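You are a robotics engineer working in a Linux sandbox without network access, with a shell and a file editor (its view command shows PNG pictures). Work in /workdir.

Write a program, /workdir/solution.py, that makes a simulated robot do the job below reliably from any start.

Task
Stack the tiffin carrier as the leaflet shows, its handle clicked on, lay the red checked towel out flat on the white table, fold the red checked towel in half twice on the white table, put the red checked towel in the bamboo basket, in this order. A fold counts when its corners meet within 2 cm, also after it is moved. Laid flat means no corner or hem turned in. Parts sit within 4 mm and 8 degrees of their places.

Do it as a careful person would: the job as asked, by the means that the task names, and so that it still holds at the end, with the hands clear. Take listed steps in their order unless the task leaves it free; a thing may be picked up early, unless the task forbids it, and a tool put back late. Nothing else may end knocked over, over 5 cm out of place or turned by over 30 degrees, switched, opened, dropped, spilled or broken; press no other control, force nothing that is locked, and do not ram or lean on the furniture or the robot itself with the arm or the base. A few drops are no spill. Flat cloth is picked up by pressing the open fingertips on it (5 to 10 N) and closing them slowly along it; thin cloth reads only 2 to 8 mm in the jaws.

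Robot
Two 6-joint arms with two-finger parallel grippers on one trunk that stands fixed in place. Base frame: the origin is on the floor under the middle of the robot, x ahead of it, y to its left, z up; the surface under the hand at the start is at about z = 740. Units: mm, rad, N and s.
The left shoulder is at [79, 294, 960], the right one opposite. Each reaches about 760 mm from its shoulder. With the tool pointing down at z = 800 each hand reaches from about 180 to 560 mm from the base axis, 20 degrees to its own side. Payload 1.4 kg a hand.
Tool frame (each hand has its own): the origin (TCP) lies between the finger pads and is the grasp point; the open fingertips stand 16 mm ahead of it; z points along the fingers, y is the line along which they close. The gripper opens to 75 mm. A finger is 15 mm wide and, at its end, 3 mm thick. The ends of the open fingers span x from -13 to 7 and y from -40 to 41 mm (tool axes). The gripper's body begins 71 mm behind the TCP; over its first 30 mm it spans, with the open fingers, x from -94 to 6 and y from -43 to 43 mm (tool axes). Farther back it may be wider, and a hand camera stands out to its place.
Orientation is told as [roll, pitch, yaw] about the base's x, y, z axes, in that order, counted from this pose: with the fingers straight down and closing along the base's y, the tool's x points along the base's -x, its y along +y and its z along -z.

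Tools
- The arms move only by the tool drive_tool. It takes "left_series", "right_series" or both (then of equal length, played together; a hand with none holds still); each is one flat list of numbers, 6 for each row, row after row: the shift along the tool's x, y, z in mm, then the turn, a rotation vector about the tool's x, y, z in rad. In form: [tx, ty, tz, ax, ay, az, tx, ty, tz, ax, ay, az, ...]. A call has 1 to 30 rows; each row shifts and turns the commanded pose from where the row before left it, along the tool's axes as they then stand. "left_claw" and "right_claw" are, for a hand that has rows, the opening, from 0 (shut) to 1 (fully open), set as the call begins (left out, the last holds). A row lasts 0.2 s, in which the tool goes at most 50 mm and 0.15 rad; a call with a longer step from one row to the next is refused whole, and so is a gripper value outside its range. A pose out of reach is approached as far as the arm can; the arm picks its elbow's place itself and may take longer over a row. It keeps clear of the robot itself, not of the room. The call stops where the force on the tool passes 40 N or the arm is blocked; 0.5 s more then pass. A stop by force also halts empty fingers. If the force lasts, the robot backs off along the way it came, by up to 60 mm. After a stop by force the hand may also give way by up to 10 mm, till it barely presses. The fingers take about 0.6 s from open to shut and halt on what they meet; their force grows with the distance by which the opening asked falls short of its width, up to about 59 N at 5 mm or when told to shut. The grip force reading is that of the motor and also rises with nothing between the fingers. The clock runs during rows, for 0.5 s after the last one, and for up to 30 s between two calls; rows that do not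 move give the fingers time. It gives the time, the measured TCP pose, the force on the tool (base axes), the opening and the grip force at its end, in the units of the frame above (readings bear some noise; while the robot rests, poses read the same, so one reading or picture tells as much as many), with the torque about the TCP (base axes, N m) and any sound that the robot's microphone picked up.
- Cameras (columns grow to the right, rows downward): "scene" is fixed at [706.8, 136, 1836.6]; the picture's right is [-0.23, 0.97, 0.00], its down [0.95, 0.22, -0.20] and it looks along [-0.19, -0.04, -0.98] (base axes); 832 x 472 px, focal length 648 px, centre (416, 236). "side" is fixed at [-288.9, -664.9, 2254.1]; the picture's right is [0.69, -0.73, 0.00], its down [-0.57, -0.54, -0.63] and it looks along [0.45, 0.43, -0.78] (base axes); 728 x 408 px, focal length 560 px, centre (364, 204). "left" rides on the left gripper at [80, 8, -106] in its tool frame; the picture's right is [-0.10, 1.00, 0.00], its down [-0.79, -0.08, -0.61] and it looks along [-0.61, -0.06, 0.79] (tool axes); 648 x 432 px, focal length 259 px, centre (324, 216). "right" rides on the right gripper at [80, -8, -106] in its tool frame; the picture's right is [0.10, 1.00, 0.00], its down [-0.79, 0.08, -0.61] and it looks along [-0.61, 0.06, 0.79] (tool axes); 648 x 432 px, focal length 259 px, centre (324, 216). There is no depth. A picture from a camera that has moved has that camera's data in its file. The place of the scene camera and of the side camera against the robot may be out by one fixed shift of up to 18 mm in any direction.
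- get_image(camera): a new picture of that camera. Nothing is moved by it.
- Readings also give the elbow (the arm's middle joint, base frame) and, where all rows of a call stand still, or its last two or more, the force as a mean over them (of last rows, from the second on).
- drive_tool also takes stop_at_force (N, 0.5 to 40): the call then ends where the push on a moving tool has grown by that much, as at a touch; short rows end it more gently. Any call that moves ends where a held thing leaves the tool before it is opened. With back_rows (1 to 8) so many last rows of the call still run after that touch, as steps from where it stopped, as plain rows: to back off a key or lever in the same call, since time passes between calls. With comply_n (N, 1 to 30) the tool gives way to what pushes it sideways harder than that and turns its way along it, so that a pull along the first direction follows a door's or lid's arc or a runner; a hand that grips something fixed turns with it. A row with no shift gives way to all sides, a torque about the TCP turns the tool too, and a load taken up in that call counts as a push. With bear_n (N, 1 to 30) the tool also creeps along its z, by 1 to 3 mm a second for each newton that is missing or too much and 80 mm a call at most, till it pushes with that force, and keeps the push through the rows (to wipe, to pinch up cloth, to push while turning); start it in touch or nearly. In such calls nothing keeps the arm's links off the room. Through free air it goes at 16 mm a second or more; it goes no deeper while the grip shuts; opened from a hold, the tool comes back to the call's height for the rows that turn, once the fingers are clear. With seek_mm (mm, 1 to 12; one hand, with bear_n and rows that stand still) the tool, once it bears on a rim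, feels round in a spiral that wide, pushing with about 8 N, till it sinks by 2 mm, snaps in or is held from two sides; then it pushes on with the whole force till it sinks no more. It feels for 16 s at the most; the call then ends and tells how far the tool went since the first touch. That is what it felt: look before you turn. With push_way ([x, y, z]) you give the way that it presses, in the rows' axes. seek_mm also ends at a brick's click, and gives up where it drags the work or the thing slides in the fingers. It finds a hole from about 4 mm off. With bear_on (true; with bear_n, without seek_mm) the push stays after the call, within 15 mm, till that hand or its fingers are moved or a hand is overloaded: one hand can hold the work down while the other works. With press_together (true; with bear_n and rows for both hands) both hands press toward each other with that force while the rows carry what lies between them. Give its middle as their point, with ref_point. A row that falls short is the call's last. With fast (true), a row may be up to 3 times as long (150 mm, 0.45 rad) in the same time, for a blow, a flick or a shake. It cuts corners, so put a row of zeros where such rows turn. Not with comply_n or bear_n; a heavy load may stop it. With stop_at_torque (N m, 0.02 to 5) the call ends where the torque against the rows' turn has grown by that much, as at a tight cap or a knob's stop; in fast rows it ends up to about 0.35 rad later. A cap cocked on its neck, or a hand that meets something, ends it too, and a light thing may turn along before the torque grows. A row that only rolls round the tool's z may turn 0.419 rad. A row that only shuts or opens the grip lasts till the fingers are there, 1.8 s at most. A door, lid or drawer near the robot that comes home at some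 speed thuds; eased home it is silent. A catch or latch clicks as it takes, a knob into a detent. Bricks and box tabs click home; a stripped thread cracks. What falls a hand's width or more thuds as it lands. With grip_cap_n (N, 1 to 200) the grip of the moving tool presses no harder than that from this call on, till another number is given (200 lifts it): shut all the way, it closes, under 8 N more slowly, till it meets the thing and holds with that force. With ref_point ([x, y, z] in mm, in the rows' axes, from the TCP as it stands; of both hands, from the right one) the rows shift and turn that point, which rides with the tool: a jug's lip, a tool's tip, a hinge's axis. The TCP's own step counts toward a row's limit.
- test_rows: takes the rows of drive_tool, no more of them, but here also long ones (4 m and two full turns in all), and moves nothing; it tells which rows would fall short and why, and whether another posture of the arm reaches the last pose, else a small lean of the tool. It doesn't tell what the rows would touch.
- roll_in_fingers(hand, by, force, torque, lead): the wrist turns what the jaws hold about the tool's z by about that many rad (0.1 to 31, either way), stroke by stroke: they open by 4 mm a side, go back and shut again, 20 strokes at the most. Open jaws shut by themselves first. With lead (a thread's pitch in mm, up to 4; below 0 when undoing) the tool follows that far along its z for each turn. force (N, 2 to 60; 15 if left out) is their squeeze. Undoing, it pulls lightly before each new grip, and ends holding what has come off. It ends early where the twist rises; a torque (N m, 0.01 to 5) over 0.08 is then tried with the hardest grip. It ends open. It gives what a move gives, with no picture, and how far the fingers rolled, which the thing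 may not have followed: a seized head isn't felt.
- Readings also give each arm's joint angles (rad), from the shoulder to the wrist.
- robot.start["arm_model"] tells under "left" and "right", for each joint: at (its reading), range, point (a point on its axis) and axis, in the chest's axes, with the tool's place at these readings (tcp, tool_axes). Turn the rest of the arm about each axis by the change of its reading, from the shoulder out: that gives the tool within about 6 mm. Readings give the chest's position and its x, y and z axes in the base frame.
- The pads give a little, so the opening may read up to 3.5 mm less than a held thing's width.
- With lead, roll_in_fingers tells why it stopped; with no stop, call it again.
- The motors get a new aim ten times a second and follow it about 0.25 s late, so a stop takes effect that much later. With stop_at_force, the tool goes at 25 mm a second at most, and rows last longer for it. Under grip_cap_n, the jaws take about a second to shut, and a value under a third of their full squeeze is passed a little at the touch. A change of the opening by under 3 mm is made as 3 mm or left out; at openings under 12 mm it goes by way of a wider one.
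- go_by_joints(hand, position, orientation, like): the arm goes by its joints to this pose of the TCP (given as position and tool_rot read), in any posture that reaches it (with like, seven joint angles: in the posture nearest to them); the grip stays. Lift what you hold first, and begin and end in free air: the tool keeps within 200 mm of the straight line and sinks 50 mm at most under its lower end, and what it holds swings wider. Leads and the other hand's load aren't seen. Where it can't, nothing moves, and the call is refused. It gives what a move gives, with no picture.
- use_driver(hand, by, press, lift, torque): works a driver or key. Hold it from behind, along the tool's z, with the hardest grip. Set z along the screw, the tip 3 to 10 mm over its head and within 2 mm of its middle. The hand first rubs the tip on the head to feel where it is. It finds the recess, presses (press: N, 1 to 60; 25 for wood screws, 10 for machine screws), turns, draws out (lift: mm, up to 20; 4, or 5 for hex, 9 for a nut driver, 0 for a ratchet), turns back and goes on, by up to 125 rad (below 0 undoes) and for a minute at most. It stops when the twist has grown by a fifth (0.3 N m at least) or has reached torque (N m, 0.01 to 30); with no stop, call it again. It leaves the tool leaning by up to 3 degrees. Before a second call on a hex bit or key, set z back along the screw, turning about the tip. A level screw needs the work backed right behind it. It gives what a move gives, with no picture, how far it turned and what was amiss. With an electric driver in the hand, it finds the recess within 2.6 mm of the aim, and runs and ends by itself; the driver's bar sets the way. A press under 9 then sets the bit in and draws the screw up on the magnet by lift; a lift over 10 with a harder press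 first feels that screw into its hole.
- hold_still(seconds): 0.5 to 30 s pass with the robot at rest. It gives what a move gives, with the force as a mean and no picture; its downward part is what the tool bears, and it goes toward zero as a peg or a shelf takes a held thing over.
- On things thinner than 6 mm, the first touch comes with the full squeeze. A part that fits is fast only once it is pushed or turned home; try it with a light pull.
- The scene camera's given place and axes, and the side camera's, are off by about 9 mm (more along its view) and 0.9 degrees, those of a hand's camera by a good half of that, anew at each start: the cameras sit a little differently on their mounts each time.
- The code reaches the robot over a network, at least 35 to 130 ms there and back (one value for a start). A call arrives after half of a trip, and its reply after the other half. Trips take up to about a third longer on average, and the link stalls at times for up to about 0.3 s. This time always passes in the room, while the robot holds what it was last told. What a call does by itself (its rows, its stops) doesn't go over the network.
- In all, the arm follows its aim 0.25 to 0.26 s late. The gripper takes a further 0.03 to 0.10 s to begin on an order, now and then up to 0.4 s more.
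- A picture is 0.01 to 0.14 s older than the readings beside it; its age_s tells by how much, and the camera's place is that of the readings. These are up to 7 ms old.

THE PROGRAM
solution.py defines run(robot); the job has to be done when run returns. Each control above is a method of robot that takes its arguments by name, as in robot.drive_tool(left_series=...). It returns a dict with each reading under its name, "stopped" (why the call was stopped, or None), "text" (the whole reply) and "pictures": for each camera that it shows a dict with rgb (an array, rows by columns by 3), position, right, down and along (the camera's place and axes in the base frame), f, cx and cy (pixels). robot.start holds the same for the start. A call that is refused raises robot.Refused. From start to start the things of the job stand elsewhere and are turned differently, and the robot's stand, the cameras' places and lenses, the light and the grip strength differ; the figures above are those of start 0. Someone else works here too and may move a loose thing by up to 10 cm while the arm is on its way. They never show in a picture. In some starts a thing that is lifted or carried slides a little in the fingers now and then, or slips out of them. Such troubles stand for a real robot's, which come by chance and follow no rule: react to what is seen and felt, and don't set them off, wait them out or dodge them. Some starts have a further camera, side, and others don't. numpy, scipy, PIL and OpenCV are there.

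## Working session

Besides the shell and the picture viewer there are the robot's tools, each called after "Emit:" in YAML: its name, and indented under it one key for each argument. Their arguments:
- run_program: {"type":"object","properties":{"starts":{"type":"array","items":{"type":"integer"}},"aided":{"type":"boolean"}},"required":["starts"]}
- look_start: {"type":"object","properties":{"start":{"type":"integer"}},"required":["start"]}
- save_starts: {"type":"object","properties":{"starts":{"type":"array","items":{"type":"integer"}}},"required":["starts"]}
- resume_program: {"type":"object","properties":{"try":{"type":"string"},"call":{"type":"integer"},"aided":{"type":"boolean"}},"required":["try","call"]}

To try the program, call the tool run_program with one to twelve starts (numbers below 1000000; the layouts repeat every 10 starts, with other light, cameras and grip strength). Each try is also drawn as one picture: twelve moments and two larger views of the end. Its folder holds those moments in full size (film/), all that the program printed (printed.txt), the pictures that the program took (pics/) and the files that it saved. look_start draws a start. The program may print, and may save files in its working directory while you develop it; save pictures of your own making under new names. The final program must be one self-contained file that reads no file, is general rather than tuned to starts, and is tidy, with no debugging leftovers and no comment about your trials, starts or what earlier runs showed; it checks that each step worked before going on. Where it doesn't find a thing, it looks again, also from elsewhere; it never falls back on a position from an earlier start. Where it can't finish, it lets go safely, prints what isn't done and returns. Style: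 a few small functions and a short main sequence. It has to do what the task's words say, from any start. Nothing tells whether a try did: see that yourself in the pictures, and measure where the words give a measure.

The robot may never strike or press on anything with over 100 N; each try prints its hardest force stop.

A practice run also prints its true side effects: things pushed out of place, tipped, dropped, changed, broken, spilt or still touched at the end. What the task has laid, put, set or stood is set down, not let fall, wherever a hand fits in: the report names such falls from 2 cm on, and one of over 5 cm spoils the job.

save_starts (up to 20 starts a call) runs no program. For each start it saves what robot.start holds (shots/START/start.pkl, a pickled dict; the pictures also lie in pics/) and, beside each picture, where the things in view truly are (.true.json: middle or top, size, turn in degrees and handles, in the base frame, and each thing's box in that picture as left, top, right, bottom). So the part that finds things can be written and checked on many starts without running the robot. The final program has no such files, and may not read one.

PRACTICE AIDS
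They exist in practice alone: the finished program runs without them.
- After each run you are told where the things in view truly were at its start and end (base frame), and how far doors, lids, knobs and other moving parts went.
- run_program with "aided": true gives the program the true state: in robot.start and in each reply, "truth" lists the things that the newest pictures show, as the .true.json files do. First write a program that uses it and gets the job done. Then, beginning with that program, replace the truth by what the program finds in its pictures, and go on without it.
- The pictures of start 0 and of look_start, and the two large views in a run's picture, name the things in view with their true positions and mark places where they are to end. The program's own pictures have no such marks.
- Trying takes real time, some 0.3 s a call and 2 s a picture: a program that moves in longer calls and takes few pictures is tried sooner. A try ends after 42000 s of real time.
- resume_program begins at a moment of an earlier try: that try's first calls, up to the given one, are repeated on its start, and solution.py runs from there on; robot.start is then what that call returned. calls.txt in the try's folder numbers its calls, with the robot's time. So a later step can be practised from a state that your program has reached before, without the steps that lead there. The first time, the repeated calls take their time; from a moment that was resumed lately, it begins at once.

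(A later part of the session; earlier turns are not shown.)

```bash
cd /workdir; cat src/70_cloth.py src/80_towel.py
```

```text
# ---------------------------------------------------------------- seeing the towel

CELL = 1.5      # the size of a cell in maps of the table

# A place on the towel's outline, the inward normals of the one or two hems there, and how surely it is a flat corner.
Spot = collections.namedtuple("Spot", "place normals quality")


def heading(angle):
    return np.array([np.cos(angle), np.sin(angle)])


def left_of(vector):
    return vector @ np.array([[0, 1], [-1, 0]])


def redness(view):
    """How red each pixel is; wood and bamboo do not count."""
    red, green, blue = np.moveaxis(np.log(cv2.GaussianBlur(view.rgb, (0, 0), 0.9) + 0.05), -1, 0)
    return red - green - 1.5 * np.maximum(green - blue - 0.1, 0)


def table_map(views, layer, points):
    """A layer of several pictures laid out over the table, each cell from the nearest camera that sees it."""
    weights = np.array([view.sees(points) / norm(points - view.eye, axis=-1) for view in views])
    values = np.array([view.sample(layer(view), points) for view in views])
    seen = weights.max(0) > 0
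    return np.take_along_axis(values, weights.argmax(0)[None], 0)[0] * seen, seen


class Outline:
    """The towel's outline on the table as some views show it; its points run anticlockwise, 2 mm apart."""

    def __init__(self, views):
        self.origin = np.array([180.0, -600.0])
        cells = grid(np.arange(0, 620, CELL), np.arange(0, 900, CELL), TABLE + 2) + np.r_[self.origin, 0]
        red, seen = table_map(views, redness, cells)
        self.red = cv2.morphologyEx(np.maximum(red, 0), cv2.MORPH_TOPHAT, disk(35))
        _, labels = cv2.connectedComponents((self.red > 0.05).astype(np.uint8))
        mask = np.isin(labels, labels[cv2.erode(self.red, disk(5)) > 0.14]).astype(np.uint8)
        contours = cv2.findContours(cv2.morphologyEx(mask, cv2.MORPH_CLOSE, disk(31)), cv2.RETR_EXTERNAL, cv2.CHAIN_APPROX_NONE)[0]
        if max(map(cv2.contourArea, contours), default=0) < 300:
            raise Trouble("the towel is not in sight")
        points = gaussian_filter1d(max(contours, key=cv2.contourArea)[:, 0, ::-1] * CELL + self.origin, 1, axis=0, mode="wrap")
        lengths = np.cumsum(norm(points - np.roll(points, 1, 0), axis=1))
        self.points = points[np.searchsorted(lengths, np.arange(0, lengths[-1], 2))]
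        self.cut_off = self.at(cv2.erode(seen.astype(np.float32), disk(25)), self.points) < 0.5

    def at(self, layer, places):
        return map_coordinates(layer, np.moveaxis((places - self.origin) / CELL, -1, 0), order=1)

    def stretch(self, first, last):
        return self.points[np.arange(first, last) % len(self.points)]

    def corner(self, index):
        """The corner that the outline makes at a point. A true one is square, has a red hem on both legs, and checks in line with them."""
        legs = self.stretch(index - 22, index - 2), self.stretch(index + 3, index + 23)
        normals = np.array([left_of(unit(leg[10:].mean(0) - leg[:10].mean(0))) for leg in legs])
        inward = bearing(normals.sum(0))
        square = np.array([heading(inward - np.pi / 4), heading(inward + np.pi / 4)])
        if abs(normals[0] @ normals[1]) > 0.4:
            return Spot(self.points[index], square, 0.0)
        place = np.linalg.solve(normals, [leg.mean(0) @ normal + 1 for leg, normal in zip(legs, normals)])
        hem = min(np.percentile(np.max([self.at(self.red, leg + d * normal) for d in (0, 1.5, 3)], 0), 15) for leg, normal in zip(legs, normals))
        checks = np.sqrt(self.at(self.red, place + grid(np.arange(4, 46, 2), np.arange(4, 46, 2), 0)[..., :2] @ inv(normals).T) + 0.1)
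        stray = checks - checks.mean(0) - checks.mean(1)[:, None] + checks.mean()
        return Spot(place, square, min(hem / 0.05, 1) * max(1 - 2 * stray.var() / checks.var(), 0.05))

    def corners(self):
        """All sharp places of the outline, the best first."""
        before, after = (unit(np.roll(self.points, by, 0) - self.points) for by in (18, -18))
        sharpness = np.where((left_of(after) * before).sum(1) > 0, (before * after).sum(1), -1)
        peaks = (sharpness == maximum_filter1d(sharpness, 31, mode="wrap")) & (sharpness > -0.6) & ~self.cut_off
        return sorted(map(self.corner, np.flatnonzero(peaks)), key=lambda spot: -spot.quality)


def viewpoint(arm, place, distance):
    """A pose from which the camera has a place in the middle of what the fingers leave free."""
    sight = shift(-arm.mount[:3, 3] - distance * np.array([-0.27, 0, 0.96]))
    poses = [arm.leaning(np.r_[place, TABLE], lean) @ sight for lean in np.arange(-0.25, 0.9, 0.05)]
    return next(filter(arm.comfortable, poses), poses[-1])


def see_towel(scene, arm, place, looks=6, distance=340):
    """Look down at a place, and then wherever the towel goes on beyond what has been seen."""
    views = []
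    for _ in range(looks):
        travel(arm, viewpoint(arm, place, distance), scene.around(arm), claw=0)
        views.append(arm.look())
        outline = Outline(views)
        unseen = outline.points[outline.cut_off]
        if not len(unseen):
            break
        place = unseen[norm(unseen - unseen.mean(0), axis=1).argmin()]
    note('towel' if distance > 300 else 'close', ','.join(str(view.n) for view in views), *[(spot.place, spot.quality) for spot in outline.corners()])
    scene.towel = outline.points.mean(0)
    return outline


# ---------------------------------------------------------------- handling cloth

PINCH_WIDTH, PINCH_FORCE = 46.0, 6.0


def fingertips(arm):
    return apply(arm.pose, TIP)[:2]


def pinching(scene, arm, spot):
    """The best pose with both open fingertips on the cloth at a spot, or None."""
    away, obstacles = bearing(spot.place - arm.base[:2]), scene.around(arm)
    options = itertools.product(np.arange(-1.6, 1.61, 0.1), np.arange(0, 0.81, 0.08))
    for spin, lean in sorted(options, key=lambda o: abs(wrapped(away + o[0] - bearing(spot.normals.sum(0)), np.pi)) / 3 + o[1]):
        depths = np.maximum(14, 3 + (PINCH_WIDTH / 2 + 1) * abs(spot.normals @ left_of(heading(away + spin))))
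        pose = standing(spot.place + depths @ spot.normals, away + spin) @ turn("y", -lean) @ DOWN @ shift(-TIP)
        if arm.comfortable(pose) and arm.clearance(pose, obstacles) > 14:
            return pose
    return None


def look_closer(scene, arm, spot):
    """The spot as the hand's own camera sees it from nearby."""
    outline = see_towel(scene, arm, spot.place + 15 * spot.normals.sum(0), looks=1, distance=240)
    for corner in outline.corners():
        if min(corner.quality, spot.quality) > 0.4 and norm(corner.place - spot.place) < 40:
            return corner
    place = outline.points[norm(outline.points - spot.place, axis=1).argmin()]
    if norm(place - spot.place) > 30:
        raise Trouble("the towel is not where it was")
    return spot._replace(place=place)


def pinch(scene, arm, spot, layers=1):
    """Press the open fingertips on the cloth at a spot and close them along it. Gives their distances from its hems."""
    for deeper in (0, 3, 6, 9):
        spot = look_closer(scene, arm, spot)
        pose = pinching(scene, arm, spot._replace(place=spot.place + deeper * spot.normals.sum(0)))
        if pose is None:
            raise Trouble(f"the towel is out of the {arm.name} hand's reach")
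        travel(arm, arm.eased(raised(pose, 50)), scene.around(arm), claw=PINCH_WIDTH + deeper)
        arm.move(raised(pose, 14), pace=20, within=4)
        arm.move(raised(pose, 3), pace=5, within=2.5)
        depths = spot.normals @ (fingertips(arm) - spot.place)
        step = arm.winding(arm.angles, PINCH_FORCE / 4)
        arm.rig.play({arm: [step] * 4})
        arm.grip(0, 5)
        arm.rig.play({arm: [-step] * 4})
        note('pinch', arm.name, spot.place, pose, depths, arm.opening, arm.look().n)
        if arm.opening > 2.2 * layers - 0.9:
            return depths
        let_lie(arm.rig, [arm])
    raise Trouble("the fingers do not catch the towel")


def pinch_both(scene, left_spot, right_spot):
    """Take two corners. The first hand yields a little, so that there is cloth for the second to gather."""
    left, right = scene.rig.arms
    depths = {right: pinch(scene, right, right_spot)}
    carry([{right: right.eased(shift(35 * unit(left_spot.place - right_spot.place), 20) @ right.pose)}], pace=12)
    return {left: pinch(scene, left, left_spot), **depths}


def carrying(arm, place, height):
    """A pose with the fingertips at a height over a place."""
    return arm.easy(np.r_[place, TABLE + height]) @ shift(-TIP)


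def carry(stations, pace=25.0, still=0):
    """Lead the hands that hold the towel, in step, through stations that each give a pose for every hand."""
    paths = {arm: [arm.pose] for arm in stations[0]}
    for station in stations:
        count = max(len(arm.line(paths[arm][-1], pose, pace)) for arm, pose in station.items())
        for arm, pose in station.items():
            paths[arm] += map(arm.eased, arm.line(paths[arm][-1], pose, pace, count))
    arm.rig.drive({arm: path[1:] for arm, path in paths.items()}, still=still)
    if min(arm.opening for arm in paths) < 0.7:
        raise Trouble("the towel has slipped out")


def let_lie(rig, arms):
    """Open the hands and lift them off the cloth."""
    rig.drive({arm: [] for arm in arms}, PINCH_WIDTH + 4, 4)
    rig.drive({arm: arm.line(arm.pose, arm.eased(raised(arm.pose, 70)), count=5) for arm in arms})


# ---------------------------------------------------------------- laying the towel flat

TRUE_CORNER = 0.55      # the least quality of a corner that is trusted


def lifted(arms, height):
    return {arm: carrying(arm, fingertips(arm), height) for arm in arms}


def trail(scene):
    """Let the towel hang from the right hand and lay it out behind the hand; its lowest corners come to lie in the open."""
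    arm = scene.rig.right
    way = [{arm: carrying(arm, scene.spot(140, height - 370), height)} for height in (490, 400, 300, 200, 100, 25)]
    carry([lifted([arm], 130), {arm: carrying(arm, scene.spot(160, -40), 370)}, way[0]], still=4)
    carry(way[1:] + [{arm: carrying(arm, scene.spot(140, -410), 10)}], pace=20)


def abreast(scene, span, depth, height, aside=0.0):
    """Both hands side by side at a depth on the table."""
    return {arm: carrying(arm, scene.spot(depth, aside + arm.side * span / 2), height) for arm in scene.rig.arms}


def hang_taut(scene):
    """Lift the towel with both hands and part them until it holds them back. Gives the span between them."""
    arms = scene.rig.arms

    def span():
        return norm(fingertips(arms[0]) - fingertips(arms[1]))

    def part(by):
        carry([{arm: shift(0, arm.side * by / 2, 0) @ arm.pose for arm in arms}], pace=8)
        return by

    carry([lifted(arms, 100), abreast(scene, max(span(), 200), 190, 350, -30)], still=2)
    asked = span()
    while asked < min(span() + 35, 480):
        asked += part(24)
        note('span', asked, span())
    taut = span() - 12
    part(taut - asked)
    return taut


def lay_down(scene, span, length, depth, aside=0.0):
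    """Draw the towel, which hangs so long between the hands, over the table's near edge until they are at a depth."""
    way = [abreast(scene, span, x, height, aside) for x, height in np.linspace((-35, length), (depth - 50, 25), 4)]
    carry(way[:1], pace=20, still=4)
    carry(way[1:] + [abreast(scene, span, depth, 5, aside)], pace=20, still=2)


def lay_by_corners(scene):
    span = hang_taut(scene)
    lay_down(scene, span, span + 15, span + 40)
    let_lie(scene.rig, scene.rig.arms)


def within_reach(scene, arm, spots):
    spot = next((spot for spot in spots if pinching(scene, arm, spot) is not None), None)
    if spot is None:
        raise Trouble(f"the {arm.name} hand finds no place to take the towel")
    return spot


def hem_spots(outline, index):
    """Places on the two hems that leave a corner, as far from it as they lie straight; the farthest first."""
    for steps in (55, 45, 35, 28, 20):
        for first, last, at in ((index, index + steps + 14, index + steps), (index - steps - 14, index, index - steps)):
            leg = outline.stretch(first, last)
            normal = left_of(unit(leg[-1] - leg[0]))
            if np.ptp(leg @ normal) < 9 or steps == 20:
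                yield Spot(outline.stretch(at, at + 1)[0], normal[None], 0.0)


def open_out(scene):
    """With a corner in the right hand, find the next corner and lay the towel down by the two.

    If that corner is hidden, the towel is hung between the held corner and a far hem; the next corner then hangs lowest.
    """
    left, right = scene.rig.arms
    outline = see_towel(scene, left, scene.spot(140, -10), looks=1)
    distances = norm(outline.points - fingertips(right), axis=1)
    spots = [spot for spot in outline.corners() if spot.quality > TRUE_CORNER and pinching(scene, left, spot) is not None
             and 0.5 < norm(spot.place - fingertips(right)) / distances.max() < 0.8]
    if not spots:
        pinch(scene, left, within_reach(scene, left, hem_spots(outline, distances.argmax())))
        span = hang_taut(scene)
        lay_down(scene, span, 330, 60 + 0.75 * span, min(0, 140 - span / 2))
        let_lie(scene.rig, [left])
        spots = sorted(see_towel(scene, left, scene.spot(100, -40), looks=1).corners(), key=lambda spot: spot.place[0])[:1]
    pinch(scene, left, within_reach(scene, left, spots))
    lay_by_corners(scene)


def free_hems(outline):
    """Pairs of true corners that a straight hem joins, anticlockwise."""
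    corners = sorted((norm(outline.points - spot.place, axis=1).argmin(), spot) for spot in outline.corners() if spot.quality > TRUE_CORNER)
    for (first, start), (last, end) in zip(corners, corners[1:] + corners[:1]):
        hem = outline.stretch(first, first + (last - first) % len(outline.points) + 1)
        if len(hem) > 100 and abs((hem - start.place) @ left_of(unit(end.place - start.place))).max() < 12:
            yield start, end


def lay_flat(scene):
    """Work on the towel until it lies flat where it can be folded. Gives its corners, anticlockwise from the far right one."""
    left, right = scene.rig.arms
    for _ in range(9):
        park(left)
        outline = see_towel(scene, right, scene.towel)
        keep_state(scene)  # DEBUG
        hems = sorted(free_hems(outline), key=lambda hem: wrapped(bearing(hem[1].place - hem[0].place) - 1.25 * np.pi))
        if len(hems) == 4:
            return [start for start, _ in hems]
        pairs = [sorted(hem, key=lambda spot: -spot.place[1]) for hem in hems]
        pairs = [pair for pair in pairs if all(pinching(scene, arm, spot) is not None for arm, spot in zip(scene.rig.arms, pair))]
        if pairs:
            pinch_both(scene, *max(pairs, key=lambda pair: pair[0].place[1] - pair[1].place[1]))
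            lay_by_corners(scene)
            continue
        spot = within_reach(scene, right, outline.corners())
        pinch(scene, right, spot)
        trail(scene)
        if spot.quality > TRUE_CORNER:
            open_out(scene)
        else:
            let_lie(scene.rig, [right])
    raise Trouble("the towel does not lie flat")


# ---------------------------------------------------------------- folding the towel

def turn_over(scene, goals):
    """Carry the held hem along an arch to a pose for each hand, and lay it down there."""
    parts = np.linspace(0, np.pi, 11)[1:]
    stations = [{} for _ in parts]
    for arm, goal in goals.items():
        line, reach = arm.line(arm.pose, goal, count=100), norm((goal - arm.pose)[:2, 3])
        for station, part in zip(stations, parts):
            station[arm] = arm.eased(raised(line[int(49.5 * (1 - np.cos(part)))], 0.42 * reach * np.sin(part) + 8))
    carry(stations[:-1], pace=20, still=2)
    for arm in goals:
        arm.look()  # DEBUG
        arm.move(stations[-1][arm], pace=10, within=2.5)
        arm.look()  # DEBUG
    let_lie(scene.rig, goals)
    [arm.look() for arm in goals]  # DEBUG


def first_fold(scene, corners):
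    left, right = scene.rig.arms
    far_right, far_left, near_left, near_right = corners
    depths = pinch_both(scene, far_left, far_right)
    carry([{right: right.eased(shift(35 * unit(far_right.place - far_left.place), -10) @ right.pose)}], pace=12)
    goals = {}
    for arm, corner in ((left, near_left), (right, near_right)):
        place = corner.place + depths[arm][::-1] @ corner.normals
        goals[arm] = shift(np.r_[place, TABLE] - apply(arm.pose, TIP)) @ arm.pose
        note('goal', goals[arm], arm.clearance(goals[arm], scene.obstacles()))
    turn_over(scene, goals)
```

```bash
cd /workdir; cat src/10_geometry.py src/20_model.py src/40_arm.py
```

```text
"""Stack the tiffin carrier, then spread the towel, fold it twice and put it in the basket.

Lengths are in mm, angles in rad. A pose is a 4 x 4 matrix in the base frame.
"""
import collections
import itertools

import cv2
import numpy as np
from scipy.ndimage import gaussian_filter1d, map_coordinates, maximum_filter1d
from scipy.optimize import least_squares, minimize
from scipy.spatial.distance import cdist
from scipy.spatial.transform import Rotation

TABLE = 740.0
UP = np.array([0.0, 0.0, 1.0])
DOWN = np.diag([-1.0, 1.0, -1.0, 1.0])      # the tool pointing down and closing along y
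inv, norm = np.linalg.inv, np.linalg.norm


class Trouble(Exception):
    """A step did not work."""


# ---------------------------------------------------------------- geometry

def shift(*offset):
    pose = np.eye(4)
    pose[:3, 3] = np.hstack(offset)
    return pose


def turn(axis, angle):
    i, j = {"x": (1, 2), "y": (2, 0), "z": (0, 1)}[axis]
    pose = np.eye(4)
    pose[i, i] = pose[j, j] = np.cos(angle)
    pose[j, i], pose[i, j] = np.sin(angle), -np.sin(angle)
    return pose


def step_pose(step):
    """The pose that a shift and a rotation vector lead to."""
    pose = shift(step[:3])
    pose[:3, :3] = cv2.Rodrigues(np.array(step[3:], float))[0]
    return pose


def step_between(start, end):
    change = inv(start) @ end
    return np.r_[change[:3, 3], Rotation.from_matrix(change[:3, :3]).as_rotvec()]


def apply(pose, points):
    return np.asarray(points, float) @ pose[:3, :3].T + pose[:3, 3]


def standing(xy, yaw=0.0, z=TABLE):
    return shift(xy[:2], z) @ turn("z", yaw)


def raised(pose, height):
    return shift(0, 0, height) @ pose


def bearing(vector):
    return np.arctan2(vector[1], vector[0])


def wrapped(angle, period=2 * np.pi):
    return (angle + period / 2) % period - period / 2


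def unit(vectors):
    return vectors / (norm(vectors, axis=-1, keepdims=True) + 1e-9)


def circle(count):
    angles = np.arange(count) * 2 * np.pi / count
    return np.c_[np.cos(angles), np.sin(angles), np.zeros(count)]


def grid(xs, ys, z):
    return np.stack(np.meshgrid(xs, ys, [z], indexing="ij"), -1)[:, :, 0]


def disk(size):
    return cv2.getStructuringElement(cv2.MORPH_ELLIPSE, (size, size))


# ---------------------------------------------------------------- the arms' build

UPPER_ARM, FOREARM, FOREARM_BEND = 264.0, 252.24, 0.2402
JOINT_LOW = np.array([-2.58, -1.53, 0.40, -1.535, -1.535, -2.059])
JOINT_HIGH = np.array([2.58, 2.059, 3.054, 1.535, 1.535, 2.059])
TIP = np.array([5.0, 0.0, 16.0])            # the fingertips, in the tool frame

# What separates the true pose from the reading: six joint offsets, the sag of joints 2 to 5 (rad per
# N m), and the misplacements of camera and shoulder. Typical values, and how far they may be off.
FAULTS = np.r_[np.zeros(6), 0.0007, 0.0007, 0.008, 0.005, np.zeros(6), 0, 0, 0, 0, -0.019, 0]
FAULT_SPREAD = np.r_[0.008, 0.008, 0.008, 0.04, 0.04, 0.04, 0.0002, 0.0002, 0.002, 0.002,
                     4, 3.5, 8, 0.008, 0.008, 0.008, 10, 4, 7, 0.005, 0.005, 0.003]
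PLAY = np.array([0.0014, 0.0002, 0, 0, 0.0004, 0.0005])
STIFFNESS = np.array([80, 80, 80, 10, 10, 10])      # N m per rad


class Linkage:
    """The kinematics of one arm, with its faults as far as they are known."""

    def __init__(self, name):
        self.name = name
        self.side = 1 if name == "left" else -1
        self.base = np.array([60.0, 300.0 * self.side, 960.0])
        self.mount = shift(79.7, 7.4 * self.side, -106.2) @ turn("z", np.pi / 2 + 0.098 * self.side) @ turn("x", -0.6585)
        self.faults = FAULTS.copy()
        self.held, self.hold = None, np.eye(4)      # the part in the hand, and the tool's pose in its axes

    def links(self, q):
        """The frames after each joint, and last the tool's."""
        first = shift(self.base) @ turn("z", q[0])
        second = first @ shift(20, 0, 0) @ turn("y", q[1])
        third = second @ shift(0, 0, UPPER_ARM) @ turn("y", q[2] - FOREARM_BEND)
        fourth = third @ shift(0, 0, FOREARM) @ turn("y", q[3] + FOREARM_BEND - np.pi)
        fifth = fourth @ shift(0, 0, -74) @ turn("x", q[4])
        sixth = fifth @ turn("z", q[5])
        return np.array([first, second, third, fourth, fifth, sixth, sixth @ DOWN @ shift(44, 0, 166.3)])

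    def joints(self, pose):
        """The joint angles for a tool pose; an elbow angle below its range means out of reach."""
        wrist = apply(pose, [-44, 0, -166.3]) - self.base
        swing = bearing(wrist)
        m = turn("z", -swing) @ pose @ DOWN
        pitch, roll, spin = np.arctan2(m[0, 2], m[2, 2]), -np.arcsin(np.clip(m[1, 2], -1, 1)), np.arctan2(m[1, 0], m[1, 1])
        out, up = norm(wrist[:2]) + 74 * np.sin(pitch) - 20, wrist[2] + 74 * np.cos(pitch)
        bend = np.arccos(np.clip((out ** 2 + up ** 2 - UPPER_ARM ** 2 - FOREARM ** 2) / (2 * UPPER_ARM * FOREARM), -1, 1))
        shoulder = np.arctan2(out, up) - np.arctan2(FOREARM * np.sin(bend), UPPER_ARM + FOREARM * np.cos(bend))
        elbow = bend + FOREARM_BEND
        return np.array([swing, shoulder, elbow, np.pi + pitch - shoulder - elbow, roll, spin])

    def weight_torques(self, q):
        frames = self.links(q)
        at = frames[:, :3, 3]
        centres = np.array([*(at[1:4] + at[2:5]) / 2, at[4] - 60 * frames[4, :3, 2], (frames[6] @ inv(self.hold))[:3, 3]])
        weights = np.outer([12.8, 10.8, 7.8, 7.8, self.held.weight if self.held else 0], -UP)
        axes = [frames[0, :3, 1]] * 3 + [frames[3, :3, 0]]
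        return np.array([np.cross(centres[j:] - at[j + 1], weights[j:]).sum(0) @ axes[j] for j in range(4)]) / 1000

    def winding(self, q, force):
        """The step of the command by which the fingertips push straight down with this force, and do not slide."""
        frames = self.links(q)
        levers = np.cross(frames[range(6), :3, [2, 1, 1, 1, 0, 2]], apply(frames[6], TIP) - frames[:6, :3, 3])[:, 2] / 1000
        return step_between(frames[6], self.links(q - force * levers / STIFFNESS)[6])

    @staticmethod
    def joint_errors(torques, faults):
        loaded_play = np.array([0, 0, 0.002, 0.003]) * np.tanh(torques / 0.05)
        return faults[:6] + np.r_[0, faults[6:10] * torques + loaded_play, 0]

    def shoulder_error(self, faults):
        return shift(self.base) @ step_pose(faults[16:]) @ shift(-self.base)

    def true_pose(self, q, torques, faults):
        return self.shoulder_error(faults) @ self.links(q + self.joint_errors(torques, faults))[-1]

    def motor_angles(self, pose):
        """What the motors must read for the tool to be truly at this pose."""
        q = self.joints(inv(self.shoulder_error(self.faults)) @ pose)
        return q - self.joint_errors(self.weight_torques(q), self.faults)

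    def leeway(self, pose):
        """How far the joints stay from their ends at this pose; below 0 it is out of reach."""
        q = self.joints(inv(self.shoulder_error(self.faults)) @ pose) - self.faults[:6]
        return min((q - JOINT_LOW).min(), (JOINT_HIGH - q).min())

    def comfortable(self, pose):
        return self.leeway(pose) > 0.1 and self.joints(pose)[2] > 0.72

    def leaning(self, point, lean=0.0, spin=0.0, roll=0.0):
        """The tool at a point, its fingers leaning away from the shoulder."""
        away = bearing(np.asarray(point) - self.base)
        return shift(point) @ turn("z", away) @ turn("y", -lean) @ turn("x", roll) @ turn("z", spin) @ DOWN

    def easy(self, point, spin=0.0, roll=0.0, least=0.0):
        """The most upright pose at a point that the arm reaches in comfort."""
        for lean in np.arange(least, 1.5, 0.05):
            pose = self.leaning(point, lean, spin, roll)
            if self.comfortable(pose):
                return pose
        raise Trouble(f"a place is out of the {self.name} hand's reach")

    def eased(self, pose):
        """A pose, tipped away from the shoulder by the little that may be needed to reach it."""
        pivot = shift(pose[:3, 3]) @ turn("z", bearing(pose[:3, 3] - self.base))
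        tipped = (pivot @ turn("y", -lean) @ inv(pivot) @ pose for lean in np.arange(0, 0.25, 0.04))
        return next((option for option in tipped if self.leeway(option) > 0.08), pose)


# ---------------------------------------------------------------- moving

class Arm(Linkage):
    """One arm of the robot. All poses given to it and told by it are true ones."""

    def __init__(self, rig, name):
        super().__init__(name)
        self.rig = rig
        self.play = np.zeros(6)
        self.angles = self.joints(self.read_pose())
        self.mount[:3, 3] = apply(inv(self.read_pose()), rig.readings["pictures"][name]["position"])
        self.boxes = np.array([[[-40, -34, -62], [10, 34, -28]],                                    # roots of the fingers
                               [[-94, -48, -130], [10, 48, -62]],                                   # gripper body
                               [[-110, -65, -280], [20, 65, -130]],                                 # wrist
                               [[0, -14, -150], [80, 14, -105]],                                    # camera stalk
                               [[66, 8 * self.side - 17, -132], [104, 8 * self.side + 17, -92]]])   # camera

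    def reading(self, what):
        return self.rig.readings[f"{self.name}_{what}"]

    def read_pose(self):
        roll, pitch, yaw = self.reading("tool_rot")
        return shift(self.reading("position")) @ turn("z", yaw) @ turn("y", pitch) @ turn("x", roll) @ DOWN

    def follow(self):
        angles = self.joints(self.read_pose())
        self.play = np.clip(self.play - (angles - self.angles), -PLAY, PLAY)
        self.angles = angles

    @property
    def pose(self):
        return self.true_pose(self.angles + self.play, self.weight_torques(self.angles + self.faults[:6]), self.faults)

    @property
    def opening(self):
        return self.reading("opening")

    def line(self, start, end, pace=40.0, count=0):
        """Poses along the straight way; a wide turn goes round the side that the wrist allows."""
        yaw = (self.joints(end) - self.joints(start))[[0, 5]].sum()
        yaw += wrapped(bearing((end @ inv(start))[:2, :2].ravel() @ [[1, 0], [0, -1], [0, 1], [1, 0]]) - yaw)
        rest = step_between(start, turn("z", -yaw) @ end)[3:]
        way = end[:3, 3] - start[:3, 3]
        count = max(count, 1 + int(norm(way) / pace), 1 + int((abs(yaw) + norm(rest)) / 0.135))
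        poses = []
        for part in np.arange(1, count + 1) / count:
            pose = turn("z", yaw * part) @ start @ step_pose(np.r_[0, 0, 0, rest * part])
            pose[:3, 3] = start[:3, 3] + way * part
            poses.append(pose)
        return poses

    def sweep(self, start, end, pace=45.0):
        """Poses along the way on which all joints turn evenly."""
        error = self.shoulder_error(self.faults)
        first, last = (self.joints(inv(error) @ pose) for pose in (start, end))
        poses = [error @ self.links(q)[-1] for q in np.linspace(first, last, 9)]
        steps = np.array([step_between(a, b) for a, b in zip(poses, poses[1:])])
        count = 1 + int(8 * max(norm(steps[:, :3], axis=1).max() / pace, norm(steps[:, 3:], axis=1).max() / 0.135))
        return [error @ self.links(q)[-1] for q in np.linspace(first, last, count + 1)[1:]]

    def through(self, poses, pace=40.0):
        return [pose for start, end in zip(poses, poses[1:]) for pose in self.line(start, end, pace)]

    def rows(self, path):
        poses = [self.read_pose()] + [self.links(self.motor_angles(pose) - self.play)[-1] for pose in path]
        return [step_between(start, end) for start, end in zip(poses, poses[1:])]

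    def clearance(self, pose, obstacles):
        """The gap between forearm and hand, fingertips aside, and the obstacles or the table."""
        middles, halves = self.boxes.mean(1), np.diff(self.boxes, axis=1)[:, 0] / 2
        gaps = np.maximum(abs(apply(inv(pose), obstacles)[:, None] - middles) - halves, 0)
        lowest = apply(pose, middles)[:, 2] - halves @ abs(pose[2, :3])
        forearm = np.linspace(*self.links(self.joints(pose))[2:4, :3, 3], 7)
        return min(norm(gaps, axis=-1).min(), cdist(forearm, obstacles).min() - 35, lowest.min() - TABLE + 12)

    def run(self, path, claw=None, still=0, **options):
        return self.rig.drive({self: path}, claw, still, **options)

    def move(self, pose, pace=40.0, within=None, **options):
        """Go straight to a pose; with `within`, correct the soft joints' error down to that many mm."""
        self.run(self.line(self.pose, pose, pace), **options)
        if within:
            self.settle(pose, within)

    def settle(self, pose, within):
        for attempt in range(8):
            error = step_between(self.pose, pose)
            if norm(error[:3]) < within and norm(error[3:]) * 100 < within:
                return
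            if attempt > 4 and norm(error[:3]) > 8:
                raise Trouble(f"the {self.name} hand is blocked")
            self.run(self.line(self.pose, self.pose @ step_pose(error * (0.9 if attempt < 2 else 0.6))))

    def grip(self, opening, still=3, **options):
        return self.run([], opening, still, **options)

    def press(self, force, still=12):
        """Push straight down with this force."""
        self.run([], still=still, bear_n=force, push_way=(-self.pose[2, :3]).tolist())

    def look(self):
        picture = self.rig.robot.get_image(camera=self.name)["pictures"][self.name]
        return View(self, picture, self.opening, self.play)


class Rig:
    """The robot with its two arms."""

    def __init__(self, robot):
        self.robot, self.readings, self.heard = robot, robot.start, ""
        self.left, self.right = self.arms = Arm(self, "left"), Arm(self, "right")

    def drive(self, paths, claw=None, still=0, **options):
        """Follow paths of equal length, one for each arm named; True at a touch. `claw` is an opening in mm."""
        if any(arm.leeway(pose) < -0.03 for arm, path in paths.items() for pose in path):
            raise Trouble("a move is out of reach")
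        return self.play({arm: arm.rows(path) for arm, path in paths.items()}, claw, still, **options)

    def play(self, steps, claw=None, still=0, **options):
        rows = {arm: steps[arm] + [np.zeros(6)] * still for arm in steps}
        for first in range(0, max(map(len, rows.values())), 30):
            for arm in rows:
                options[f"{arm.name}_series"] = np.ravel(rows[arm][first:first + 30]).tolist()
                if claw is not None:
                    options[f"{arm.name}_claw"] = claw / 75
            self.readings = self.robot.drive_tool(**options)
            self.heard += str(self.readings.get("heard", ""))
            for arm in self.arms:
                arm.follow()
            if self.readings["stopped"] and "stop_at_force" in options:
                return True
            if self.readings["stopped"]:
                raise Trouble(self.readings["stopped"])
        return False


def is_free(arm, path, obstacles, gap=8.0):
    return all(arm.leeway(pose) > 0.02 and arm.clearance(pose, obstacles) > gap for pose in path)


def route(arm, start, end, obstacles, load=()):
    """A way on which the hand, its fingertips and the points of its load pass above the obstacles."""
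    points = np.vstack([TIP + [0, -25, 0], TIP, TIP + [0, 25, 0], *load])

    def passes(pose):
        offsets = apply(pose, points)[:, None] - obstacles
        return not ((norm(offsets[..., :2], axis=-1) < 22) & (offsets[..., 2] < 6)).any()

    def lifted(pose, height, inward):
        if height <= pose[2, 3] and not inward:
            return pose
        return arm.eased(shift(unit((arm.base - pose[:3, 3])[:2]) * inward, max(0, height - pose[2, 3])) @ pose)

    gap = min(10, arm.clearance(start, obstacles) - 1, arm.clearance(end, obstacles) - 1)
    detours = sorted(itertools.product((0, 110, 170, 215, 250, 275), (0, 40, 90, 150), (0, 40, 90, 150)), key=sum)
    for connect, (height, first, second) in itertools.product((arm.line, arm.sweep), detours):
        up, down = lifted(start, TABLE + height, first), lifted(end, TABLE + height, second)
        if is_free(arm, (up, down), obstacles, gap):
            fine, path = (arm.line(start, up, pace) * (up is not start) + connect(up, down, pace)
                          + arm.line(down, end, pace) * (down is not end) for pace in (15, 30 if len(load) else 45))
            if is_free(arm, fine, obstacles, gap) and all(map(passes, fine[1:-2])):
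                return path
    return None


def travel(arm, pose, obstacles, claw=None, within=None):
    path = route(arm, arm.pose, pose, obstacles, apply(inv(arm.hold), arm.held.body) if arm.held else ())
    if path is None:
        raise Trouble(f"the {arm.name} hand finds no free way")
    arm.run(path, claw)
    if within:
        arm.settle(pose, within)


def rise(arm, height):
    """Go straight up to a height over the table, or as far as the arm reaches."""
    poses = (arm.eased(raised(arm.pose, lift)) for lift in np.arange(20, TABLE + height + 20 - arm.pose[2, 3], 20))
    arm.run(arm.through([arm.pose, *itertools.takewhile(lambda pose: arm.leeway(pose) > 0.03, poses)]))
```

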